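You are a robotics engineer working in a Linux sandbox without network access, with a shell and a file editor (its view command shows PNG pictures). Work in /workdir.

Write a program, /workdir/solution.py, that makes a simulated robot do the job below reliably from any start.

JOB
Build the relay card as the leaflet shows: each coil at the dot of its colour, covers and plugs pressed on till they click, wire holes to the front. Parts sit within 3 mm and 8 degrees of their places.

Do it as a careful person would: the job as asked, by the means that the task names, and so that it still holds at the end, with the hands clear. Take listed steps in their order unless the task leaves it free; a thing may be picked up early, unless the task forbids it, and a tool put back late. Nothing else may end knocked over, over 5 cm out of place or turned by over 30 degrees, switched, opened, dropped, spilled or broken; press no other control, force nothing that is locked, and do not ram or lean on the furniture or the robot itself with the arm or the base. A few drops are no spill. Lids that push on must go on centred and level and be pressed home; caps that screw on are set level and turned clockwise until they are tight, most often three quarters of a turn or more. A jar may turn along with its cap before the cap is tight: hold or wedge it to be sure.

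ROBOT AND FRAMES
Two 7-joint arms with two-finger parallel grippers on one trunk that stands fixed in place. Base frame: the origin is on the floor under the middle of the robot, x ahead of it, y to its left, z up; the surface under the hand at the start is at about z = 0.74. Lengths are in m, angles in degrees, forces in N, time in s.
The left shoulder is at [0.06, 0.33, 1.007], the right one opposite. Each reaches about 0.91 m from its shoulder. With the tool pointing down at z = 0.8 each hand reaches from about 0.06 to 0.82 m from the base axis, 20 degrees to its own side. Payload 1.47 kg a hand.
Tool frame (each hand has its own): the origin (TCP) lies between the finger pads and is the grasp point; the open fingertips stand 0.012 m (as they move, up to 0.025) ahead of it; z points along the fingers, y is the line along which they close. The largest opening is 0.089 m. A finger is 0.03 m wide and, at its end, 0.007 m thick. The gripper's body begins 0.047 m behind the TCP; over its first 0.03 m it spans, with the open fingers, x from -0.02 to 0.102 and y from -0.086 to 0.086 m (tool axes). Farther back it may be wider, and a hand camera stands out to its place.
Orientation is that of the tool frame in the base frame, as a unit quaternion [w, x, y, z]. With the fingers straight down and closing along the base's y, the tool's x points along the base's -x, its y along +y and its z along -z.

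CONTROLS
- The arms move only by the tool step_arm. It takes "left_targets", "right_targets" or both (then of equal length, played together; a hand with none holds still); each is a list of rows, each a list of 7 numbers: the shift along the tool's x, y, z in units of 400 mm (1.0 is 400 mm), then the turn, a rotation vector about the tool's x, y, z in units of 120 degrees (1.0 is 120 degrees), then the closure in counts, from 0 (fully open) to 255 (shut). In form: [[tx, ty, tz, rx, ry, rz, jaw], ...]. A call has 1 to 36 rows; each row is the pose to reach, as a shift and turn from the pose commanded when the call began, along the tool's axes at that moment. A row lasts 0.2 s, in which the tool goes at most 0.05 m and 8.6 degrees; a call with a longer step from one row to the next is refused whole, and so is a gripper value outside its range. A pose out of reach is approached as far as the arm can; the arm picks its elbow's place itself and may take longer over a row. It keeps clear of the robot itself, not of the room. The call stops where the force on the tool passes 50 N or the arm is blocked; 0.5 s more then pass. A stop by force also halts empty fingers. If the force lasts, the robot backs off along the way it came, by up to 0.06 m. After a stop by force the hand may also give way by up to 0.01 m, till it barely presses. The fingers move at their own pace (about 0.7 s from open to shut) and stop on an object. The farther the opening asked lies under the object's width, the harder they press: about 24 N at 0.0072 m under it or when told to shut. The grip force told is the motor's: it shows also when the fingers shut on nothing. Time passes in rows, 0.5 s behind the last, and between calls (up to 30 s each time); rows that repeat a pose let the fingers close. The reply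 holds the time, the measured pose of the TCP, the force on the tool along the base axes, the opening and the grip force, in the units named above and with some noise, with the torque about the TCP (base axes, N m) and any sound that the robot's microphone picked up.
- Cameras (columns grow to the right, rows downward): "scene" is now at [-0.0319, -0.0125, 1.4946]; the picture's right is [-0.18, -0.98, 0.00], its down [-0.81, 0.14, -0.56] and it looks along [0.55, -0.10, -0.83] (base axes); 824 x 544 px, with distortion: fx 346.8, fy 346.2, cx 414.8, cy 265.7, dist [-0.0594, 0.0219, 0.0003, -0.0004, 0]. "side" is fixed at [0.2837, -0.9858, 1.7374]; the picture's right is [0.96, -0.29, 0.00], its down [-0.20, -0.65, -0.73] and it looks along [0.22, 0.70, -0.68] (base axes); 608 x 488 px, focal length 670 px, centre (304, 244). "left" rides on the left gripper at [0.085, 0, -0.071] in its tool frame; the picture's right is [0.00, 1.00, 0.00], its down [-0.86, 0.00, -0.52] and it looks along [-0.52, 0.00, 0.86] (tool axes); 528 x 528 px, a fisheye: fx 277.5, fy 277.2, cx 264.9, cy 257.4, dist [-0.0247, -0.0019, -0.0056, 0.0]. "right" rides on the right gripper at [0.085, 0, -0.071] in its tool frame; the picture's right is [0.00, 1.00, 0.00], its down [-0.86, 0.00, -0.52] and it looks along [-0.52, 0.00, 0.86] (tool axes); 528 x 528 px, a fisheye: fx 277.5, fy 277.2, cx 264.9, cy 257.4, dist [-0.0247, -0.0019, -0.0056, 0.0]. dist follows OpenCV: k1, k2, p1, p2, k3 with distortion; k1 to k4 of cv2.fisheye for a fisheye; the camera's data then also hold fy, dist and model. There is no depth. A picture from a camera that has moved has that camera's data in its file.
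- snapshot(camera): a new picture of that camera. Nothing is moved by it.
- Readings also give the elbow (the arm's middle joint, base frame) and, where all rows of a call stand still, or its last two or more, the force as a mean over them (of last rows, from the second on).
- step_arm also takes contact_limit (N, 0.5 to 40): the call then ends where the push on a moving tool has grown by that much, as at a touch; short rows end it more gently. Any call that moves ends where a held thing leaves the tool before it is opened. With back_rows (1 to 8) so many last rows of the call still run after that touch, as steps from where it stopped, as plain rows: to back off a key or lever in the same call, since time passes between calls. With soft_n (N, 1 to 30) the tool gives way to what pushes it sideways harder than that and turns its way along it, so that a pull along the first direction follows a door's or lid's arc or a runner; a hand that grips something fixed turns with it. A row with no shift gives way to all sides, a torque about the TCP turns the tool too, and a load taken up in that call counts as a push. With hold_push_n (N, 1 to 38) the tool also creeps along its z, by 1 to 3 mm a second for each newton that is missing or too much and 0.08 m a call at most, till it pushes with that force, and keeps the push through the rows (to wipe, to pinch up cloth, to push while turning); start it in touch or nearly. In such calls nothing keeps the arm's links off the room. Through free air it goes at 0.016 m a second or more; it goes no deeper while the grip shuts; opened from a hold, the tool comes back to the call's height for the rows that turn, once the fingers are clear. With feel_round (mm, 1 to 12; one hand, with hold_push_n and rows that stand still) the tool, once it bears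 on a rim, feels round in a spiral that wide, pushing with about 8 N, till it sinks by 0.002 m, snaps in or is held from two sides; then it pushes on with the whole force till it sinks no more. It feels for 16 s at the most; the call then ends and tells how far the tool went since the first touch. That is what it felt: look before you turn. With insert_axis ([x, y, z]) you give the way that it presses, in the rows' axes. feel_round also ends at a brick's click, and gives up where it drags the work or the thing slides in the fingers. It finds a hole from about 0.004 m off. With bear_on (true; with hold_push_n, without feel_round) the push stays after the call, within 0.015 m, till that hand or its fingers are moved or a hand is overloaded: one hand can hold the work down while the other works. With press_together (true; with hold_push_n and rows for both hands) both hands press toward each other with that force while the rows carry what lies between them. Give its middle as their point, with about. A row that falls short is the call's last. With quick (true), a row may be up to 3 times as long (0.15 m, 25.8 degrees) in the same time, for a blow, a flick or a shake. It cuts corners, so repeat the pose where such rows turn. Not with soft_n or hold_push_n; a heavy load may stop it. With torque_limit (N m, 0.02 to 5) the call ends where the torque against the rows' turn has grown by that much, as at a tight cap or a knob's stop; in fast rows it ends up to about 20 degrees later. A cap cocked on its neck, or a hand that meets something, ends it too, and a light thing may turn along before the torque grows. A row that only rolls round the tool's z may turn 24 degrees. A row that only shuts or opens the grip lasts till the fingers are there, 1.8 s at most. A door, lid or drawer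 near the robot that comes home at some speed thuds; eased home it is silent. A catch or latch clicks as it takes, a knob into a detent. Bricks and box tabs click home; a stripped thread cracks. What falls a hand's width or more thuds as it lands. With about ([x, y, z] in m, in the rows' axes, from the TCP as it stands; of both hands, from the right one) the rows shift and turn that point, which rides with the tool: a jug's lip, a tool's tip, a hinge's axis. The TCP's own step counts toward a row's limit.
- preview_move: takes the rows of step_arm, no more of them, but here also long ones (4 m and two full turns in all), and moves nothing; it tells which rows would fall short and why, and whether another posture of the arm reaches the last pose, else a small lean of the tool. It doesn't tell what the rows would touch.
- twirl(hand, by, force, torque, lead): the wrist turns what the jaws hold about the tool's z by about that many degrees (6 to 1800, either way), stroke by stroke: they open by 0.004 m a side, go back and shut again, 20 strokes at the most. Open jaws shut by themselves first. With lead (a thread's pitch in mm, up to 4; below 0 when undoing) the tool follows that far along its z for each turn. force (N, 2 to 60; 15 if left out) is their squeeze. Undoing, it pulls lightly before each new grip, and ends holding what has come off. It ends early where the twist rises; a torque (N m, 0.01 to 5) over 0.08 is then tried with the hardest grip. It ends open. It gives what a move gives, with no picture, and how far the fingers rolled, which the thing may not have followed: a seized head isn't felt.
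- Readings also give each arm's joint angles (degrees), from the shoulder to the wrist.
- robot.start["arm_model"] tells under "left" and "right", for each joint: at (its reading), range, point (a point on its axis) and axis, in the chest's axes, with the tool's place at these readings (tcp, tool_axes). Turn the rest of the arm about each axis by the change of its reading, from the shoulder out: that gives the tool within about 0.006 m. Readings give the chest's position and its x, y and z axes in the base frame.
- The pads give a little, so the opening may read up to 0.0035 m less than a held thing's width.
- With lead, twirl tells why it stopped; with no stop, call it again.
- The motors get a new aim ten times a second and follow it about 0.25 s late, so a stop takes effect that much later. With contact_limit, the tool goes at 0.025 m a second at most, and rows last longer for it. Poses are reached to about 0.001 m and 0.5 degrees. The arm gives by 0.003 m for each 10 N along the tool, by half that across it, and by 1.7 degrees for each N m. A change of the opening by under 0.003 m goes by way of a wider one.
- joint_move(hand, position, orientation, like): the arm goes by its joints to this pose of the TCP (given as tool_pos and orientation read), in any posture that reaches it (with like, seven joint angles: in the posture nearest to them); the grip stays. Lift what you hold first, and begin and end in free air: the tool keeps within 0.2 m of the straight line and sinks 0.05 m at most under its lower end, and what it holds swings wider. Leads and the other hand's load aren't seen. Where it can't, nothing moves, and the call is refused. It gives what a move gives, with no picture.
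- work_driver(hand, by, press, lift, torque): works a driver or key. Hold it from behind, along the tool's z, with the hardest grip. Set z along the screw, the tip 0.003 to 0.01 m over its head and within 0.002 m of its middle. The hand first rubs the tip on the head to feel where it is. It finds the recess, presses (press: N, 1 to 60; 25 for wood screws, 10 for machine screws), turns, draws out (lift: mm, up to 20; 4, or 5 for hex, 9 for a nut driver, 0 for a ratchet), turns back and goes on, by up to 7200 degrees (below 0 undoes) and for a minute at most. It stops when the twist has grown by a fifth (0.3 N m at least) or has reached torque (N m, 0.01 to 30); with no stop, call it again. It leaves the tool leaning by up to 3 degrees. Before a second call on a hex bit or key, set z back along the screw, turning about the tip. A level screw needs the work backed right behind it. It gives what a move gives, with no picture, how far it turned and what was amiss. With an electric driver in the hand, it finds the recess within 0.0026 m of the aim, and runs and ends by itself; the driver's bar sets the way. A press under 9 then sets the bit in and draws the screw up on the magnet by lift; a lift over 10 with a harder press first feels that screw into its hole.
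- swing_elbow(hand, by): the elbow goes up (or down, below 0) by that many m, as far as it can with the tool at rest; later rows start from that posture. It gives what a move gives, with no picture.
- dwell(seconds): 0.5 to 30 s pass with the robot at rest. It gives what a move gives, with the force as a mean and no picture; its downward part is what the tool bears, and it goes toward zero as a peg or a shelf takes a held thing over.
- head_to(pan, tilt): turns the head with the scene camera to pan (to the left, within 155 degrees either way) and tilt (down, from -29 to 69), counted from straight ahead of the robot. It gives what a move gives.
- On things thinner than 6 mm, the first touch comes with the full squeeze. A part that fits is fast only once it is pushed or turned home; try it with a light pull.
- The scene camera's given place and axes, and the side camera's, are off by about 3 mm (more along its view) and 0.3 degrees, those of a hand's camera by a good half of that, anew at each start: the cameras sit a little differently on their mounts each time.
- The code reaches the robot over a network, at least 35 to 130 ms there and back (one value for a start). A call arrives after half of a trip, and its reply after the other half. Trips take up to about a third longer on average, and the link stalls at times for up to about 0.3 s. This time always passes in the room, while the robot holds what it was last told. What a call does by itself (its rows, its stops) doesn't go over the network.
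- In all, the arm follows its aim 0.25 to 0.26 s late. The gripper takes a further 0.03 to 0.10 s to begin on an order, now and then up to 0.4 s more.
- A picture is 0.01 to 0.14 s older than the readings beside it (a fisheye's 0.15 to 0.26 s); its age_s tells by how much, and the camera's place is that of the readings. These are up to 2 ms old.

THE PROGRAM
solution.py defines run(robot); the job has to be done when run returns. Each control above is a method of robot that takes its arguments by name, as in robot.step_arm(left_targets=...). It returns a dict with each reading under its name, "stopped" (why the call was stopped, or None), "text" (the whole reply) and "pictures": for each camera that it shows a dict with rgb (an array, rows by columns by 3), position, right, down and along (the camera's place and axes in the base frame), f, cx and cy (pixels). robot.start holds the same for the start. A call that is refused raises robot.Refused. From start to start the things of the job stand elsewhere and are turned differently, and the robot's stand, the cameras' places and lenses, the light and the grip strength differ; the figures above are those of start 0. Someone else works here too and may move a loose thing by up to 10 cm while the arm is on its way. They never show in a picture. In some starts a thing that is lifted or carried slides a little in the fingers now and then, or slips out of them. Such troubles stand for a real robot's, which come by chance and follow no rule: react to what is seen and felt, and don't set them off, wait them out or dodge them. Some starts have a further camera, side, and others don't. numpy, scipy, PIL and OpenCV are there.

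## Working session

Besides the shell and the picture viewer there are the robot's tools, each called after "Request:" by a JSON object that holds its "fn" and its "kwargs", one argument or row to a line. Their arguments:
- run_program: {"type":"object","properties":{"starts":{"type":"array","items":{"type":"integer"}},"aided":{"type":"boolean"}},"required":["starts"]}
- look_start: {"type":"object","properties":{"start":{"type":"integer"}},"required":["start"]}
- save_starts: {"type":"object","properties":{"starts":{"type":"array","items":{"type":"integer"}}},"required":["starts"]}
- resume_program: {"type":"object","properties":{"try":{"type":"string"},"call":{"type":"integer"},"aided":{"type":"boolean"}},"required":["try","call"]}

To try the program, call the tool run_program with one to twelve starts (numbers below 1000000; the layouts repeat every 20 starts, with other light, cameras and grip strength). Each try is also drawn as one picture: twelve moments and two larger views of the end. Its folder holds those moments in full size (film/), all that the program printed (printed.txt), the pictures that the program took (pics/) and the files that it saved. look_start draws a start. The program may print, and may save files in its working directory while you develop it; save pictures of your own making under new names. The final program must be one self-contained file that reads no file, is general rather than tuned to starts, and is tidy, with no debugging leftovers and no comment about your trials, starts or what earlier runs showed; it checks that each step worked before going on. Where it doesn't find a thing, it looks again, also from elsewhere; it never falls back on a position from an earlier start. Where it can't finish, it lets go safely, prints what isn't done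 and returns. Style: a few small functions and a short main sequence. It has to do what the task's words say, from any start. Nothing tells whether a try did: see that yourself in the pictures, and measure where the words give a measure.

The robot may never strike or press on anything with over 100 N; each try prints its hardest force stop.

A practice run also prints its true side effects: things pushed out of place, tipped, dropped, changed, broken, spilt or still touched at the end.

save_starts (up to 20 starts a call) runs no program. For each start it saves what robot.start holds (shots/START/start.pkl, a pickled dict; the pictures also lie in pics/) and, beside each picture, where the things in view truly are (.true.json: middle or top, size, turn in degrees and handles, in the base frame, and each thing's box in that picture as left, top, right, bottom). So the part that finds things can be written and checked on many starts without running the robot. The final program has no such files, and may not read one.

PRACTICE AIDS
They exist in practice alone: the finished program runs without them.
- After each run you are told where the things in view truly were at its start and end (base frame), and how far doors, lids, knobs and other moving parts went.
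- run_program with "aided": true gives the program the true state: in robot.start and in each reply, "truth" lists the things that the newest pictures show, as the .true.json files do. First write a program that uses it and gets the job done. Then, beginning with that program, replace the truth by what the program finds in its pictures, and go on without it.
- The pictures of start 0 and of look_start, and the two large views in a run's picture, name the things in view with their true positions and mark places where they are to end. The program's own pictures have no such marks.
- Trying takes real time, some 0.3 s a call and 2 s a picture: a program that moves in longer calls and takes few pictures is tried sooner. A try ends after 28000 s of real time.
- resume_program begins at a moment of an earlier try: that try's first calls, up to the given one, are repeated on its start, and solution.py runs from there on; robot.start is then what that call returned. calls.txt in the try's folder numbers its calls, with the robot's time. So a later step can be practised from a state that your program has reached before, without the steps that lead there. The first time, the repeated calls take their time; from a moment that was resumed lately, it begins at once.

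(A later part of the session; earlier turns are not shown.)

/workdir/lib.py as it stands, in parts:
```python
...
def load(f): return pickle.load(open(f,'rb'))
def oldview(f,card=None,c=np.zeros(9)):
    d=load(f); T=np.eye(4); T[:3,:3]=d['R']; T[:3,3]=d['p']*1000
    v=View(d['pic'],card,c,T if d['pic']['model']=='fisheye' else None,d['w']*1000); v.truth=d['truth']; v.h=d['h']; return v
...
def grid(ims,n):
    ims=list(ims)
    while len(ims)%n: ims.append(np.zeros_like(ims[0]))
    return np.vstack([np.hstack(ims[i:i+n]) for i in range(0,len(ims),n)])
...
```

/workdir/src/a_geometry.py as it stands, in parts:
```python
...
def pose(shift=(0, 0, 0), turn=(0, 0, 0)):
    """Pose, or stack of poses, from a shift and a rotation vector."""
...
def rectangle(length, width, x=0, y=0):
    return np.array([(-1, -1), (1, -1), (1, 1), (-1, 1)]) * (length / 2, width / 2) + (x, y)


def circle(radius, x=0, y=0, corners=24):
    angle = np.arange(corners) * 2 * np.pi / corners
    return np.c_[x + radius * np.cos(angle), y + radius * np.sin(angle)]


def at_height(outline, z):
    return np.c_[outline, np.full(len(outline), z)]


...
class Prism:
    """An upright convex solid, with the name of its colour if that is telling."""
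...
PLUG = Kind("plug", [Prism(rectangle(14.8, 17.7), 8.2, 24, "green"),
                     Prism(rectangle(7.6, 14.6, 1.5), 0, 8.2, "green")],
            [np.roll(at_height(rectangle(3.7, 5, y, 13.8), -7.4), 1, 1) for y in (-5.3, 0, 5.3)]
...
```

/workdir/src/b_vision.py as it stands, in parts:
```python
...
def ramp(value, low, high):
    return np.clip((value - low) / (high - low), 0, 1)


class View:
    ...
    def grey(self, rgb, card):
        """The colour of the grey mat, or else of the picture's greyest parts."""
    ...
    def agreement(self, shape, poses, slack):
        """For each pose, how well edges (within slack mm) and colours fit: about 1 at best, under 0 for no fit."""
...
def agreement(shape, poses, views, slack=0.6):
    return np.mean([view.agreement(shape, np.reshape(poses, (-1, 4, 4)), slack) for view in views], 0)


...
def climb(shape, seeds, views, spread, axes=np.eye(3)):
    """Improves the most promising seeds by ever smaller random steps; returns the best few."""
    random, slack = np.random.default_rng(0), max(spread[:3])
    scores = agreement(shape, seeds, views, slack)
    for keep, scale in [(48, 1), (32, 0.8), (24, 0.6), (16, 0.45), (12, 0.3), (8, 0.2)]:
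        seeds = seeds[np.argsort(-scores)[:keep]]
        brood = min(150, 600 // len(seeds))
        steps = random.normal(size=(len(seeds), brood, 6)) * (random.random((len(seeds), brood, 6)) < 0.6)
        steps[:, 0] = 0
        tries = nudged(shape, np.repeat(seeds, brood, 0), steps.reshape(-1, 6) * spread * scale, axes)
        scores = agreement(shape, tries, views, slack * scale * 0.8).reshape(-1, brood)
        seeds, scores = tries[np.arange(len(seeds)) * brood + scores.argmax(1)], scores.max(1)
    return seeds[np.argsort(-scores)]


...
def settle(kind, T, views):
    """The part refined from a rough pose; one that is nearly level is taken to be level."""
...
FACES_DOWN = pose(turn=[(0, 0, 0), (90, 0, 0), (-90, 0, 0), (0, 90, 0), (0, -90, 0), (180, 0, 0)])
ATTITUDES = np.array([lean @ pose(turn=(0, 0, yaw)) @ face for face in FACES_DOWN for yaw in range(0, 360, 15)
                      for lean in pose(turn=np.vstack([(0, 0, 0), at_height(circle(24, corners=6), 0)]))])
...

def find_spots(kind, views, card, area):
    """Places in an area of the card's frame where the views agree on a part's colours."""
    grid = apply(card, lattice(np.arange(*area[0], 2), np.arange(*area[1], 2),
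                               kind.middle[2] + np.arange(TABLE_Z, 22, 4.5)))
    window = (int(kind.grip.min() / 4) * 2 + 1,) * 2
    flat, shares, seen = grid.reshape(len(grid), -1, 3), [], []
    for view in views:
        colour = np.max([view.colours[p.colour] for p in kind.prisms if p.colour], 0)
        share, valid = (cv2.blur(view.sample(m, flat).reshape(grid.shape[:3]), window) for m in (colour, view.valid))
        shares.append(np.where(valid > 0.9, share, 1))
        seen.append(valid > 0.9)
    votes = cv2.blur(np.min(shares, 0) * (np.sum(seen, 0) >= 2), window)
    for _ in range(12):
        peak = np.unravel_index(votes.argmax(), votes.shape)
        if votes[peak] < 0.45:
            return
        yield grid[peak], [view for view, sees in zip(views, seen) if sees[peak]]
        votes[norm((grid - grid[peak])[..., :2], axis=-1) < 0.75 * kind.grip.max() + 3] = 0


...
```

View /workdir/v/a.png

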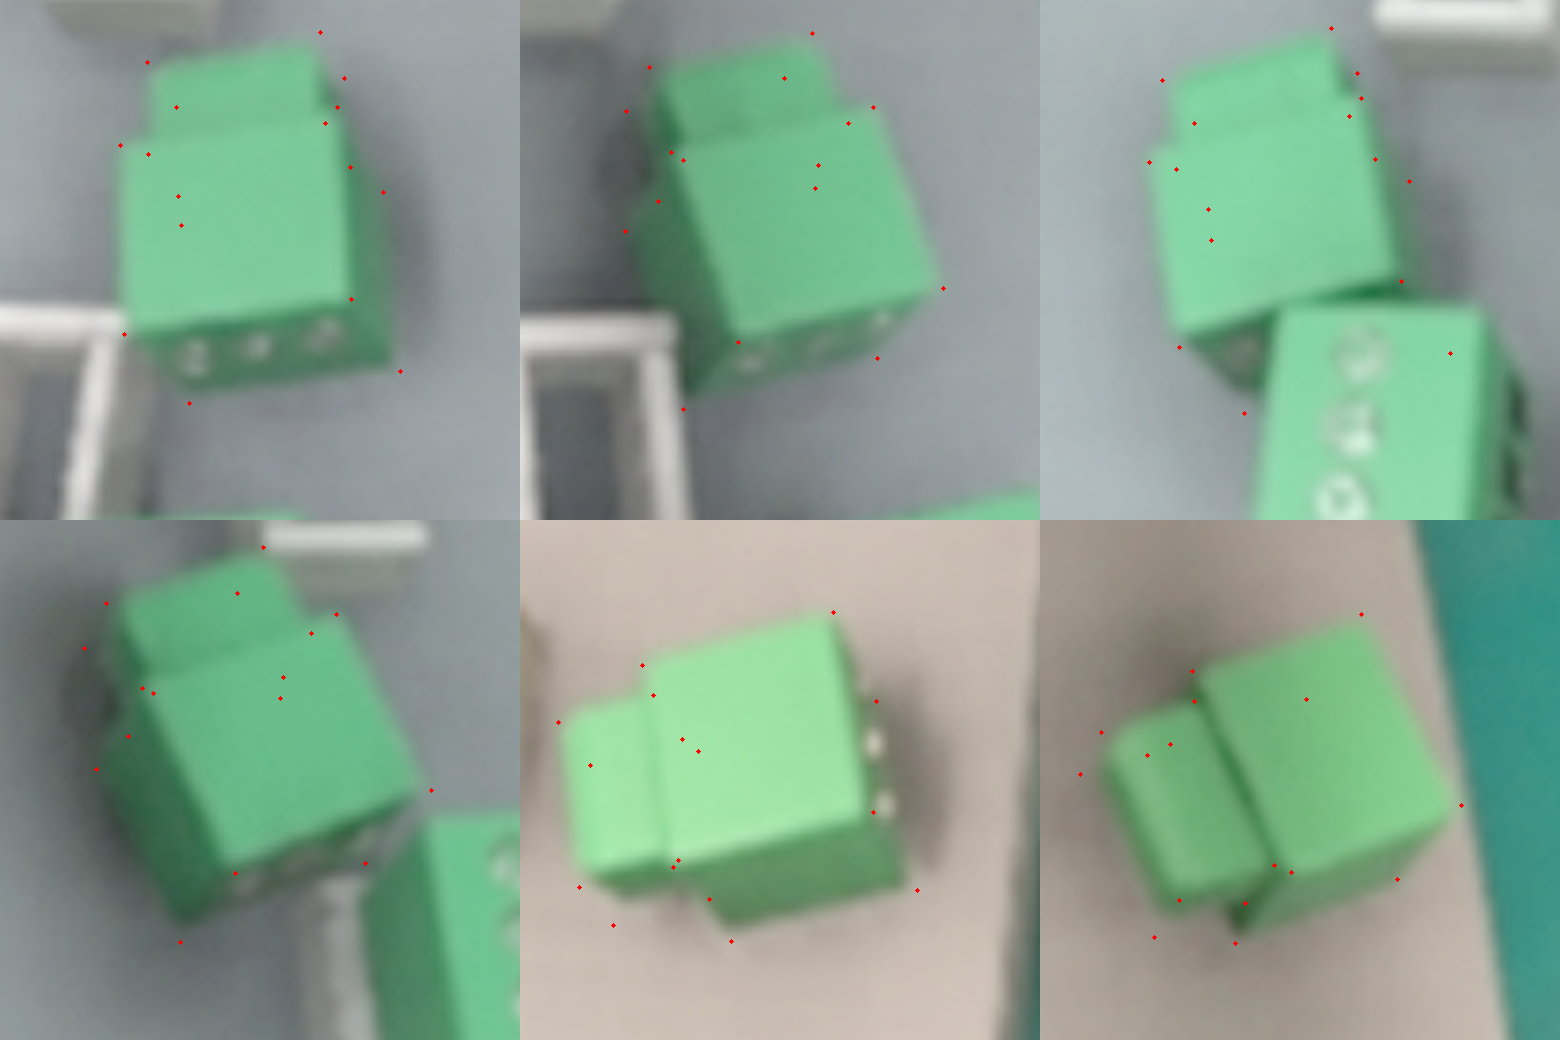

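```bash
cd /workdir && python - <<'E'
s=open('src/a_geometry.py').read()
s=s.replace('Prism(rectangle(7.6, 14.6, 1.5), 0, 8.2, "green")','Prism(rectangle(7, 14, 1.5), 0, 8.2, "green")')
open('src/a_geometry.py','w').write(s)
s=open('src/b_vision.py').read()
s=s.replace("[(48, 1), (32, 0.8), (24, 0.6), (16, 0.45), (12, 0.3), (8, 0.2)]","[(20, 1), (14, 0.8), (10, 0.6), (7, 0.45), (5, 0.3), (3, 0.2)]")
s=s.replace("brood = min(150, 600 // len(seeds))","brood = min(150, 280 // len(seeds))")
a=s.index("ATTITUDES = "); b=s.index("def find_spots")
s=s[:a]+'''YAWS = pose(turn=[(0, 0, yaw) for yaw in range(0, 360, 15)])
LEANS = pose(turn=np.vstack([(0, 0, 0), at_height(circle(24, corners=6), 0)]))


def fit_part(kind, spot, views):
    """The best fit of a part near a spot, standing or lying in any way."""
    def best_of(attitudes, lean):
        seeds = pose(spot) @ attitudes.reshape(-1, 4, 4) @ pose(-kind.middle)
        return climb(kind, seeds, views, [kind.grip.max() / 12 + 1] * 3 + [lean, lean, 8])
    others = np.vstack([best_of(LEANS[:, None] @ YAWS @ face, 8)[:2] for face in FACES_DOWN])
    rough = [*best_of(YAWS, 0), *others[np.argsort(-agreement(kind, others, views))[:5]]]
    return max((settle(kind, T, views) for T in rough), key=lambda part: part.score)


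'''+s[b:]
open('src/b_vision.py','w').write(s)
E
export OMP_NUM_THREADS=1 OPENBLAS_NUM_THREADS=1
(time python t_parts.py i 0 1 6 > o1.txt) 2>&1 | grep real & python t_parts.py i 7 9 14 > o2.txt; wait; cat o1.txt o2.txt
```

```text
real	1m56.259s
start0/i05_0.pkl white coil [ -57. -116.   10.] 0.42 None t 8.0
start0/i05_0.pkl white coil [ -46. -146.   -8.] 0.33 None t 8.0
start0/i06_0.pkl white coil [ -69. -118.  -12.] 0.32 None t 3.8
start0/i10_0.pkl white coil [ 57. 199.   7.] 0.87 (array([-0.7,  0.3,  1.6]), np.float64(-0.9), np.float64(0.0), 0) t 3.5
start0/i12_0.pkl white coil [ 16. 154. -17.] 0.24 None t 2.9
start1/i15_0.pkl armature [ 28. 339.  -3.] 1.3 (array([-0.5, -1.1,  1.5]), np.float64(0.4), np.float64(0.0), 0) t 3.9
start6/i11_0.pkl white coil [155. 247.  10.] 0.46 None t 9.7
start6/i11_0.pkl white coil [148. 207.  24.] 0.34 None t 9.7
start6/i12_0.pkl white coil [-111.  262.   -6.] 0.23 None t 6.7
start6/i12_0.pkl white coil [-109.  203.   -7.] 0.21 None t 6.7
cover 5 mean [ 0.2  -0.44 -0.55 -0.01  0.    0.66] sd [0.62 0.41 0.27 0.33 0.   0.05] min score 0.6
armature 12 mean [-0.14 -0.21  0.82  0.29 -0.19  1.27] sd [0.47 0.86 0.5  0.49 0.34 0.04] min score 1.19
plug 16 mean [ 0.02  0.05  0.36  0.49 -0.25  0.79] sd [0.59 0.37 0.37 0.65 0.66 0.07] min score 0.66
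white coil 5 mean [-0.55  0.14  1.22  0.89  0.    0.94] sd [0.38 0.47 0.25 1.04 0.   0.1 ] min score 0.84
purple coil 3 mean [-0.24  0.01  0.89  1.26  0.    0.93] sd [0.38 0.5  0.26 0.53 0.   0.02] min score 0.9
start7/i06_0.pkl armature [-174.  -89.    6.] 1.14 (array([-0.2,  0.7,  1.9]), np.float64(-0.2), np.float64(0.0), 0) t 3.5
start7/i12_0.pkl white coil [  2. 246.  17.] 0.3 None t 2.8
start9/i15_0.pkl armature [-130.  340.   -3.] 1.28 (array([-1.1,  0.4,  1.9]), np.float64(-0.3), np.float64(0.0), 0) t 2.5
start14/i10_0.pkl white coil [ 55. 200.   7.] 1.13 (array([0.5, 0.1, 1.7]), np.float64(-0.7), np.float64(0.0), 0) t 1.5
start14/i15_0.pkl armature [-130.  335.   -3.] 1.32 (array([ 0.8, -0.4,  2. ]), np.float64(-0.2), np.float64(0.0), 0) t 3.6
cover 5 mean [-0.05  0.06  0.09 -0.39  0.    0.63] sd [0.33 0.35 0.52 0.34 0.   0.03] min score 0.59
plug 8 mean [-0.38  0.08  0.63  0.66  0.    0.78] sd [0.37 0.52 0.47 0.55 0.   0.02] min score 0.74
armature 12 mean [-0.15  0.23  1.15  0.1   0.35  1.25] sd [0.63 0.52 0.54 0.77 0.68 0.09] min score 1.1
white coil 4 mean [-0.36  0.34  1.31 -0.64  0.    0.99] sd [0.54 0.2  0.32 0.53 0.   0.12] min score 0.86
purple coil 3 mean [-0.11  0.37  1.01  0.57  0.    0.95] sd [0.59 0.11 0.24 0.97 0.   0.05] min score 0.88
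```

```bash
cd /workdir && export OMP_NUM_THREADS=1 OPENBLAS_NUM_THREADS=1
(time python t_parts.py s 0 1 6 > o1.txt) 2>&1 | grep real & python t_parts.py s 7 9 14 > o2.txt; wait; cat o1.txt o2.txt | sed 's/np.float64//g; s/array//g'
```

```text
real	4m15.728s
start0/ls0.pkl plug [-36. -29.   6.] 0.63 None t 41.8
start0/ls0.pkl plug [-37.  92.   8.] 0.62 None t 41.8
start0/ls0.pkl white coil [139.  87.  12.] 0.58 None t 41.8
start0/ls0.pkl armature [-201.   78.    4.] 0.53 None t 41.8
start0/ls0.pkl white coil [146.  57.   6.] 0.52 None t 41.8
start0/ls0.pkl white coil [164. 102.   6.] 0.51 None t 41.8
start0/ls0.pkl white coil [158.  38.  -6.] 0.43 None t 41.8
start0/ls0.pkl plug [-37.  24.  14.] 0.41 None t 41.8
start0/ls0.pkl plug [-38. 106.   7.] 0.41 None t 41.8
start0/ls0.pkl white coil [52.  3. 21.] 0.4 None t 41.8
start0/ls0.pkl white coil [ 62. -19.  14.] 0.39 None t 41.8
start0/ls0.pkl white coil [52. 56. 24.] 0.39 None t 41.8
start0/ls0.pkl plug [ 7. 60. 10.] 0.39 None t 41.8
start0/ls0.pkl plug [-36.  -9.   5.] 0.37 None t 41.8
start0/ls0.pkl plug [2. 1. 7.] 0.37 None t 41.8
start0/ls0.pkl plug [-22.  75.  -0.] 0.36 None t 41.8
start0/ls0.pkl white coil [62. 63. 11.] 0.36 None t 41.8
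start0/ls0.pkl white coil [ 86. -20. -11.] 0.34 None t 41.8
start0/ls0.pkl plug [  3. 121.   1.] 0.34 None t 41.8
start0/ls0.pkl plug [-27.  49.  18.] 0.33 None t 41.8
start0/ls0.pkl plug [-15.  11.   5.] 0.33 None t 41.8
start0/ls0.pkl white coil [82.  0. -7.] 0.3 None t 41.8
start0/ls0.pkl white coil [83. 43. -9.] 0.27 None t 41.8
start0/ls0.pkl MISSED white coil [ 57. 199.   6.]
start0/ls0.pkl MISSED white coil [  9. 271.   6.]
start0/rs0.pkl white coil [ 51. -11.  24.] 0.54 None t 34.2
start0/rs0.pkl plug [-37. -96.   9.] 0.51 None t 34.2
start0/rs0.pkl white coil [ 54. -66.  21.] 0.5 None t 34.2
start0/rs0.pkl plug [-38. -23.   8.] 0.48 None t 34.2
start0/rs0.pkl white coil [ 68. -79.  -4.] 0.47 None t 34.2
start0/rs0.pkl white coil [ 89. -31. -14.] 0.45 None t 34.2
start0/rs0.pkl white coil [62. 16. 13.] 0.44 None t 34.2
start0/rs0.pkl white coil [ 87. -56. -11.] 0.43 None t 34.2
start0/rs0.pkl white coil [ 90. -12. -14.] 0.42 None t 34.2
start0/rs0.pkl white coil [ 89.  16. -14.] 0.42 None t 34.2
start0/rs0.pkl white coil [  75. -114.    0.] 0.41 None t 34.2
start0/rs0.pkl plug [  17. -121.    2.] 0.37 None t 34.2
start0/rs0.pkl plug [  0. -62.   7.] 0.37 None t 34.2
start0/rs0.pkl plug [-1. -0.  6.] 0.36 None t 34.2
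start0/rs0.pkl plug [-33. -71.  31.] 0.36 None t 34.2
start0/rs0.pkl plug [-12. -63.  -2.] 0.35 None t 34.2
start0/rs0.pkl plug [ -16. -109.   -4.] 0.34 None t 34.2
start0/rs0.pkl plug [  -2. -120.    3.] 0.34 None t 34.2
start0/rs0.pkl plug [-27.  -9.   2.] 0.31 None t 34.2
start0/rs0.pkl plug [-18.  13.   3.] 0.31 None t 34.2
start0/rs0.pkl plug [-32.   5.  13.] 0.3 None t 34.2
start0/rs0.pkl white coil [-85. -64.  -7.] 0.27 None t 34.2
start0/rs0.pkl white coil [  59. -125.   16.] 0.23 None t 34.2
start0/rs0.pkl MISSED clear relay cover [  51. -190.   18.]
start0/rs0.pkl MISSED green terminal plug [-129.  -60.    9.]
start0/rs0.pkl MISSED green terminal plug [-129. -110.    9.]
start0/rs0.pkl MISSED green terminal plug [-110. -156.    9.]
start0/rs0.pkl MISSED green terminal plug [-128. -194.    9.]
start1/ls0.pkl plug [-36. -27.   2.] 0.6 None t 46.1
start1/ls0.pkl plug [-36.  94.   7.] 0.59 None t 46.1
start1/ls0.pkl white coil [165.  28.   5.] 0.45 None t 46.1
start1/ls0.pkl white coil [-250.  392.    4.] 0.43 None t 46.1
start1/ls0.pkl white coil [-260.  256.   -8.] 0.43 None t 46.1
start1/ls0.pkl plug [0. 1. 8.] 0.42 None t 46.1
start1/ls0.pkl white coil [-248.  380.   22.] 0.4 None t 46.1
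start1/ls0.pkl plug [-37. -13.   1.] 0.39 None t 46.1
start1/ls0.pkl white coil [-258.  312.   -4.] 0.37 None t 46.1
start1/ls0.pkl plug [-28. 106.  21.] 0.36 None t 46.1
start1/ls0.pkl white coil [-258.  289.   -4.] 0.36 None t 46.1
start1/ls0.pkl white coil [-254.  102.   -3.] 0.36 None t 46.1
start1/ls0.pkl white coil [-252.  352.   -2.] 0.35 None t 46.1
start1/ls0.pkl white coil [168.  65.  15.] 0.34 None t 46.1
start1/ls0.pkl plug [ 5. 60. 13.] 0.33 None t 46.1
start1/ls0.pkl plug [-13.  65.  -1.] 0.33 None t 46.1
start1/ls0.pkl plug [ 20. 120.   1.] 0.32 None t 46.1
start1/ls0.pkl plug [-30.  51.  23.] 0.32 None t 46.1
start1/ls0.pkl plug [-28.  17.  25.] 0.3 None t 46.1
start1/ls0.pkl plug [-11. 118.   1.] 0.3 None t 46.1
start1/ls0.pkl white coil [-251.  237.   -1.] 0.3 None t 46.1
start1/ls0.pkl plug [-23. -11.  -2.] 0.28 None t 46.1
start1/ls0.pkl white coil [-255.  214.   -6.] 0.25 None t 46.1
start1/ls0.pkl MISSED white coil [ 55. 200.   6.]
start1/ls0.pkl MISSED white coil [  0. 255.   6.]
start1/rs0.pkl plug [-35. -89.   1.] 0.62 None t 34.8
start1/rs0.pkl white coil [ 153. -106.    6.] 0.59 None t 34.8
start1/rs0.pkl plug [-38. -30.  10.] 0.57 None t 34.8
start1/rs0.pkl white coil [156. -85.   6.] 0.56 None t 34.8
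start1/rs0.pkl white coil [ 143. -134.    1.] 0.56 None t 34.8
start1/rs0.pkl white coil [162. -64.  -4.] 0.52 None t 34.8
start1/rs0.pkl white coil [ 90. -11. -14.] 0.46 None t 34.8
start1/rs0.pkl white coil [ 89.  12. -14.] 0.45 None t 34.8
start1/rs0.pkl white coil [158. -39.   3.] 0.45 None t 34.8
start1/rs0.pkl white coil [ 90. -71. -15.] 0.43 None t 34.8
start1/rs0.pkl white coil [ 86. -31. -11.] 0.43 None t 34.8
start1/rs0.pkl plug [-0. -1. 10.] 0.41 None t 34.8
start1/rs0.pkl white coil [ 85. -56.  -9.] 0.4 None t 34.8
start1/rs0.pkl plug [  20. -121.    2.] 0.38 None t 34.8
start1/rs0.pkl plug [-17. -72.   1.] 0.37 None t 34.8
start1/rs0.pkl plug [-32. -15.   6.] 0.34 None t 34.8
start1/rs0.pkl plug [   1. -120.    1.] 0.34 None t 34.8
start1/rs0.pkl plug [  5. -60.  11.] 0.33 None t 34.8
start1/rs0.pkl plug [ -27. -105.    1.] 0.32 None t 34.8
start1/rs0.pkl plug [-14. -50.  -3.] 0.31 None t 34.8
start1/rs0.pkl plug [-35. -64.  22.] 0.31 None t 34.8
start1/rs0.pkl plug [-17.  11.  -1.] 0.3 None t 34.8
start1/rs0.pkl white coil [-87. -69. -12.] 0.24 None t 34.8
start1/rs0.pkl MISSED green terminal plug [-130.  -60.    9.]
start1/rs0.pkl MISSED green terminal plug [-130. -110.    9.]
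start1/rs0.pkl MISSED green terminal plug [-149. -142.    9.]
start1/rs0.pkl MISSED green terminal plug [-145. -179.    4.]
start6/ls0.pkl white coil [158. 241.   2.] 0.61 None t 54.7
start6/ls0.pkl plug [-39. -28.   6.] 0.6 None t 54.7
start6/ls0.pkl plug [-35.  94.   5.] 0.59 None t 54.7
start6/ls0.pkl white coil [143. 239.  20.] 0.54 None t 54.7
start6/ls0.pkl white coil [160.  82.   5.] 0.51 None t 54.7
start6/ls0.pkl white coil [160. 169.   6.] 0.49 None t 54.7
start6/ls0.pkl plug [ 27. 117.   9.] 0.47 None t 54.7
start6/ls0.pkl white coil [162.  59.   4.] 0.46 None t 54.7
start6/ls0.pkl white coil [156. 117.  12.] 0.45 None t 54.7
start6/ls0.pkl white coil [158. 139.  14.] 0.43 None t 54.7
start6/ls0.pkl plug [-31. 105.  20.] 0.41 None t 54.7
start6/ls0.pkl plug [ 2.  2. 11.] 0.4 None t 54.7
start6/ls0.pkl white coil [-257.  310.   -6.] 0.39 None t 54.7
start6/ls0.pkl white coil [154. 201.  13.] 0.37 None t 54.7
start6/ls0.pkl plug [ 6. 61.  7.] 0.37 None t 54.7
start6/ls0.pkl white coil [147. 159.  23.] 0.36 None t 54.7
start6/ls0.pkl plug [-32.  52.  30.] 0.35 None t 54.7
start6/ls0.pkl plug [-20.  14.  12.] 0.34 None t 54.7
start6/ls0.pkl plug [-32. -10.   8.] 0.34 None t 54.7
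start6/ls0.pkl plug [-15.  55.  -4.] 0.33 None t 54.7
start6/ls0.pkl white coil [-257.  330.   -5.] 0.32 None t 54.7
start6/ls0.pkl plug [-13. 119.  -0.] 0.32 None t 54.7
start6/ls0.pkl plug [-39.   2.  13.] 0.31 None t 54.7
start6/ls0.pkl white coil [-256.  284.   -7.] 0.3 None t 54.7
start6/ls0.pkl cover [-261.  109.    8.] 0.29 None t 54.7
start6/ls0.pkl MISSED white coil [ 55. 200.   6.]
start6/ls0.pkl MISSED white coil [  1. 255.   6.]
start6/rs0.pkl white coil [50. -8. 23.] 0.53 None t 34.3
start6/rs0.pkl white coil [ 52. -63.  25.] 0.52 None t 34.3
start6/rs0.pkl plug [-39. -29.  13.] 0.5 None t 34.3
start6/rs0.pkl white coil [ 89.  -6. -15.] 0.49 None t 34.3
start6/rs0.pkl white coil [ 89. -31. -14.] 0.47 None t 34.3
start6/rs0.pkl white coil [ 88. -92. -12.] 0.45 None t 34.3
start6/rs0.pkl plug [-38. -96.  12.] 0.44 None t 34.3
start6/rs0.pkl white coil [ 87.  14. -12.] 0.42 None t 34.3
start6/rs0.pkl white coil [ 91. -72. -17.] 0.42 None t 34.3
start6/rs0.pkl plug [ 0. -1.  9.] 0.4 None t 34.3
start6/rs0.pkl white coil [ 57. -85.  13.] 0.37 None t 34.3
start6/rs0.pkl plug [  32. -118.    3.] 0.37 None t 34.3
start6/rs0.pkl plug [-33. -70.  27.] 0.35 None t 34.3
start6/rs0.pkl plug [  16. -120.    1.] 0.35 None t 34.3
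start6/rs0.pkl plug [  5. -61.   8.] 0.35 None t 34.3
start6/rs0.pkl plug [ -21. -117.   17.] 0.33 None t 34.3
start6/rs0.pkl plug [-14. -65.  -1.] 0.33 None t 34.3
start6/rs0.pkl white coil [  73. -113.    1.] 0.32 None t 34.3
start6/rs0.pkl plug [   0. -120.    3.] 0.32 None t 34.3
start6/rs0.pkl plug [-16.  10.   2.] 0.31 None t 34.3
start6/rs0.pkl plug [-22. -13.  14.] 0.31 None t 34.3
start6/rs0.pkl white coil [  57. -137.   18.] 0.24 None t 34.3
start6/rs0.pkl white coil [-88. -70. -12.] 0.22 None t 34.3
start6/rs0.pkl MISSED clear relay cover [  49. -190.   18.]
start6/rs0.pkl MISSED green terminal plug [-148.  -67.    9.]
start6/rs0.pkl MISSED green terminal plug [-131. -110.    9.]
start6/rs0.pkl MISSED green terminal plug [-131. -160.    9.]
start6/rs0.pkl MISSED green terminal plug [-131. -210.    9.]
armature 12 mean [ 0.04 -0.14  0.79  0.16 -0.94  1.17] sd [0.57 1.24 0.92 0.51 2.71 0.06] min score 1.0
purple coil 6 mean [-0.29  0.28  0.73 -0.12  0.    0.85] sd [0.43 0.63 0.21 0.92 0.   0.03] min score 0.8
cover 10 mean [0.02 0.07 0.17 0.13 0.   0.73] sd [0.69 0.21 0.33 0.47 0.   0.04] min score 0.65
start7/ls0.pkl plug [-38. -28.   5.] 0.63 None t 45.4
start7/ls0.pkl plug [-37.  90.   5.] 0.6 None t 45.4
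start7/ls0.pkl white coil [51. 58. 24.] 0.53 None t 45.4
start7/ls0.pkl white coil [50.  9. 23.] 0.47 None t 45.4
start7/ls0.pkl white coil [ 89.  -4. -15.] 0.47 None t 45.4
start7/ls0.pkl white coil [ 89. -21. -14.] 0.46 None t 45.4
start7/ls0.pkl white coil [ 89.  39. -15.] 0.43 None t 45.4
start7/ls0.pkl white coil [ 89.  62. -15.] 0.43 None t 45.4
start7/ls0.pkl plug [ 1. -1.  4.] 0.42 None t 45.4
start7/ls0.pkl white coil [ 82.  92. -10.] 0.42 None t 45.4
start7/ls0.pkl white coil [57. 42. 21.] 0.41 None t 45.4
start7/ls0.pkl plug [-35. 108.  18.] 0.38 None t 45.4
start7/ls0.pkl plug [ 2. 61.  7.] 0.38 None t 45.4
start7/ls0.pkl white coil [ 74. 112.  -1.] 0.37 None t 45.4
start7/ls0.pkl plug [ 15. 120.   1.] 0.36 None t 45.4
start7/ls0.pkl plug [-30.  50.  24.] 0.35 None t 45.4
start7/ls0.pkl plug [-29.  -7.  17.] 0.34 None t 45.4
start7/ls0.pkl plug [-23.  15.   5.] 0.34 None t 45.4
start7/ls0.pkl plug [-14.  64.  -2.] 0.34 None t 45.4
start7/ls0.pkl plug [-16. -11.  -0.] 0.32 None t 45.4
start7/ls0.pkl plug [-11. 117.  -6.] 0.31 None t 45.4
start7/ls0.pkl white coil [-93.  18. -14.] 0.25 None t 45.4
start7/ls0.pkl white coil [-91.  55.  -9.] 0.23 None t 45.4
start7/ls0.pkl MISSED white coil [ 54. 200.   6.]
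start7/ls0.pkl MISSED white coil [ -2. 254.   6.]
start7/rs0.pkl plug [-35. -92.   3.] 0.63 None t 38.6
start7/rs0.pkl white coil [ 88. -31. -14.] 0.5 None t 38.6
start7/rs0.pkl white coil [ 159. -228.   22.] 0.49 None t 38.6
start7/rs0.pkl plug [-36. -23.   7.] 0.42 None t 38.6
start7/rs0.pkl white coil [-166.   15.  -11.] 0.39 None t 38.6
start7/rs0.pkl white coil [ 82. -87.  -8.] 0.39 None t 38.6
start7/rs0.pkl white coil [-86. -33. -10.] 0.35 None t 38.6
start7/rs0.pkl plug [-1. -1. 10.] 0.35 None t 38.6
start7/rs0.pkl white coil [ 163. -182.   15.] 0.34 None t 38.6
start7/rs0.pkl white coil [ 160. -202.   18.] 0.34 None t 38.6
start7/rs0.pkl white coil [  86. -111.   -7.] 0.34 None t 38.6
start7/rs0.pkl white coil [-87.  20.  -7.] 0.34 None t 38.6
start7/rs0.pkl plug [   4. -120.   -0.] 0.32 None t 38.6
start7/rs0.pkl white coil [-85. -10.  -9.] 0.32 None t 38.6
start7/rs0.pkl plug [-15. -72.   2.] 0.31 None t 38.6
start7/rs0.pkl plug [ -0. -60.  10.] 0.3 None t 38.6
start7/rs0.pkl plug [ -15. -114.   -1.] 0.3 None t 38.6
start7/rs0.pkl plug [-16. -11.   1.] 0.3 None t 38.6
start7/rs0.pkl plug [-19.  10.   6.] 0.29 None t 38.6
start7/rs0.pkl plug [-26. -49.  14.] 0.28 None t 38.6
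start7/rs0.pkl white coil [-117.  -30.    2.] 0.28 None t 38.6
start7/rs0.pkl MISSED green terminal plug [-129.  -61.    8.]
start7/rs0.pkl MISSED green terminal plug [-129. -161.    8.]
start7/rs0.pkl MISSED green terminal plug [-129. -211.    8.]
start9/ls0.pkl plug [-37. -29.   6.] 0.64 None t 36.8
start9/ls0.pkl plug [-33. 105.  23.] 0.44 None t 36.8
start9/ls0.pkl plug [3. 1. 8.] 0.4 None t 36.8
start9/ls0.pkl plug [ 4. 60.  3.] 0.39 None t 36.8
start9/ls0.pkl plug [ 13. 118.   3.] 0.39 None t 36.8
start9/ls0.pkl plug [-38. -13.  10.] 0.38 None t 36.8
start9/ls0.pkl plug [-23. 108.   3.] 0.36 None t 36.8
start9/ls0.pkl plug [-32.  49.  29.] 0.35 None t 36.8
start9/ls0.pkl plug [-15.  65.  -2.] 0.35 None t 36.8
start9/ls0.pkl plug [-22.  16.  12.] 0.31 None t 36.8
start9/ls0.pkl plug [-22.  -9.   7.] 0.31 None t 36.8
start9/ls0.pkl white coil [52. 59. 24.] 0.26 None t 36.8
start9/ls0.pkl white coil [169.  72.  26.] 0.25 None t 36.8
start9/ls0.pkl white coil [ 61. -18.  14.] 0.25 None t 36.8
start9/ls0.pkl white coil [58. 15. 15.] 0.2 None t 36.8
start9/ls0.pkl MISSED white coil [ 55. 200.   5.]
start9/ls0.pkl MISSED purple coil [ 55. 255.   5.]
start9/ls0.pkl MISSED relay armature [-58. 193.   2.]
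start9/ls0.pkl MISSED white coil [-20. 256.   5.]
start9/rs0.pkl plug [-35. -93.   3.] 0.61 None t 39.9
start9/rs0.pkl white coil [ 53. -58.  23.] 0.52 None t 39.9
start9/rs0.pkl white coil [51. -6. 20.] 0.49 None t 39.9
start9/rs0.pkl white coil [ 90. -46. -14.] 0.48 None t 39.9
start9/rs0.pkl white coil [ 90.  14. -14.] 0.48 None t 39.9
start9/rs0.pkl plug [-36. -31.  14.] 0.47 None t 39.9
start9/rs0.pkl white coil [ 90. -12. -14.] 0.46 None t 39.9
start9/rs0.pkl white coil [  75. -114.    0.] 0.44 None t 39.9
start9/rs0.pkl white coil [ 87. -92. -13.] 0.42 None t 39.9
start9/rs0.pkl plug [-3. -2. 11.] 0.38 None t 39.9
start9/rs0.pkl plug [  20. -120.    2.] 0.37 None t 39.9
start9/rs0.pkl plug [-37. -83.  13.] 0.37 None t 39.9
start9/rs0.pkl plug [  6. -61.  18.] 0.36 None t 39.9
start9/rs0.pkl plug [-15. -65.  -1.] 0.34 None t 39.9
start9/rs0.pkl plug [ -14. -116.  -11.] 0.33 None t 39.9
start9/rs0.pkl plug [-24.  10.   5.] 0.32 None t 39.9
start9/rs0.pkl plug [  -1. -121.    2.] 0.32 None t 39.9
start9/rs0.pkl white coil [  57. -152.    1.] 0.31 None t 39.9
start9/rs0.pkl plug [-24. -16.  13.] 0.3 None t 39.9
start9/rs0.pkl MISSED green terminal plug [-129.  -60.    8.]
start9/rs0.pkl MISSED green terminal plug [-129. -110.    8.]
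start9/rs0.pkl MISSED green terminal plug [-129. -160.    8.]
start14/ls0.pkl plug [-35. -29.   2.] 0.65 None t 47.5
start14/ls0.pkl plug [-36.  92.   5.] 0.62 None t 47.5
start14/ls0.pkl white coil [ 69. -14.  -2.] 0.47 None t 47.5
start14/ls0.pkl white coil [ 58. -13.  12.] 0.47 None t 47.5
start14/ls0.pkl white coil [52.  3. 23.] 0.47 None t 47.5
start14/ls0.pkl plug [6. 0. 7.] 0.46 None t 47.5
start14/ls0.pkl plug [ 5. 61.  2.] 0.45 None t 47.5
start14/ls0.pkl plug [-36. -13.   8.] 0.43 None t 47.5
start14/ls0.pkl plug [-33. 109.  10.] 0.41 None t 47.5
start14/ls0.pkl white coil [59. 25. 11.] 0.4 None t 47.5
start14/ls0.pkl plug [-31.  49.  26.] 0.39 None t 47.5
start14/ls0.pkl plug [-13. 117.   3.] 0.36 None t 47.5
start14/ls0.pkl white coil [ 90.  27. -15.] 0.33 None t 47.5
start14/ls0.pkl plug [-23.  48.   2.] 0.33 None t 47.5
start14/ls0.pkl plug [-25.  14.   1.] 0.33 None t 47.5
start14/ls0.pkl plug [-10.  -3.  -3.] 0.33 None t 47.5
start14/ls0.pkl white coil [57. 71.  7.] 0.31 None t 47.5
start14/ls0.pkl white coil [67. 58. -5.] 0.3 None t 47.5
start14/ls0.pkl white coil [52. 55. 20.] 0.29 None t 47.5
start14/ls0.pkl white coil [71. 88. -1.] 0.26 None t 47.5
start14/ls0.pkl MISSED white coil [ 54. 200.   5.]
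start14/ls0.pkl MISSED white coil [ -1. 255.   5.]
start14/rs0.pkl plug [-35. -89.   1.] 0.61 None t 35.2
start14/rs0.pkl plug [-36. -30.   6.] 0.51 None t 35.2
start14/rs0.pkl plug [-39. -88.  14.] 0.51 None t 35.2
start14/rs0.pkl white coil [54. -9. 23.] 0.49 None t 35.2
start14/rs0.pkl white coil [ 49. -58.  17.] 0.49 None t 35.2
start14/rs0.pkl white coil [ 89.  -6. -14.] 0.48 None t 35.2
start14/rs0.pkl white coil [ 90. -31. -14.] 0.48 None t 35.2
start14/rs0.pkl plug [-0. -2. 13.] 0.43 None t 35.2
start14/rs0.pkl white coil [ 57. -38.  22.] 0.43 None t 35.2
start14/rs0.pkl white coil [64. 10. 13.] 0.42 None t 35.2
start14/rs0.pkl white coil [ 91. -56. -16.] 0.42 None t 35.2
start14/rs0.pkl white coil [ 84. -91.  -7.] 0.42 None t 35.2
start14/rs0.pkl plug [  25. -120.    0.] 0.36 None t 35.2
start14/rs0.pkl plug [   8. -120.   -0.] 0.35 None t 35.2
start14/rs0.pkl white coil [-87. -68. -11.] 0.33 None t 35.2
start14/rs0.pkl plug [-17. -71.   6.] 0.32 None t 35.2
start14/rs0.pkl plug [  2. -60.   1.] 0.31 None t 35.2
start14/rs0.pkl plug [-20.   7.  11.] 0.3 None t 35.2
start14/rs0.pkl plug [-22. -11.  -3.] 0.3 None t 35.2
start14/rs0.pkl plug [-26. -49.   7.] 0.3 None t 35.2
start14/rs0.pkl plug [ -14. -119.    1.] 0.28 None t 35.2
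start14/rs0.pkl MISSED clear relay cover [  50. -190.   18.]
start14/rs0.pkl MISSED green terminal plug [-130.  -60.    9.]
start14/rs0.pkl MISSED green terminal plug [-130. -110.    9.]
start14/rs0.pkl MISSED green terminal plug [-130. -160.    9.]
start14/rs0.pkl MISSED green terminal plug [-130. -210.    9.]
armature 13 mean [-0.25  0.54  1.02 -0.67 -0.89  1.13] sd [0.66 0.69 0.78 0.98 1.68 0.1 ] min score 0.92
purple coil 5 mean [-0.09  0.34  0.7  -0.45  0.    0.83] sd [0.66 0.26 0.58 0.65 0.   0.07] min score 0.76
plug 2 mean [-0.3   0.32  0.68  0.    0.    0.76] sd [0.02 0.49 0.25 0.   0.   0.02] min score 0.74
cover 11 mean [-0.29  0.07  0.27 -0.18  0.    0.69] sd [0.36 0.52 0.19 0.62 0.   0.05] min score 0.63
```

```bash
cd /workdir && cat > t_col.py <<'E'
from lib import *
cal=load('cal4.pkl')
ims=[]
for s,n in [(0,'rs1'),(9,'rs1'),(14,'lc3')]:
    c,C=cal[s,n[0]]; v=oldview(f'runs/004_start{s}/{n}.pkl',C,c)
    rgb=v.picture['rgb'].astype(np.float32); rgb=cv2.GaussianBlur(rgb/v.grey(rgb,C),(0,0),0.8)
    r,g,b=np.moveaxis(np.log(rgb+0.06),-1,0)
    cm=lambda a,lo,hi: cv2.applyColorMap(np.uint8(255*ramp(a,lo,hi)),cv2.COLORMAP_JET)
    ims+=[a[228:528,60:450][::-1,::-1] if 's' in n else a[130:430,70:460][::-1,::-1] for a in [v.picture['rgb'][...,::-1],cm(r-g,-1.6,0),cm(b-g,-1,0),cm(g,-1,0.6)]]
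cv2.imwrite('v/a.png',grid(ims,4))
E
python t_col.py
```

```text
(no output)
```

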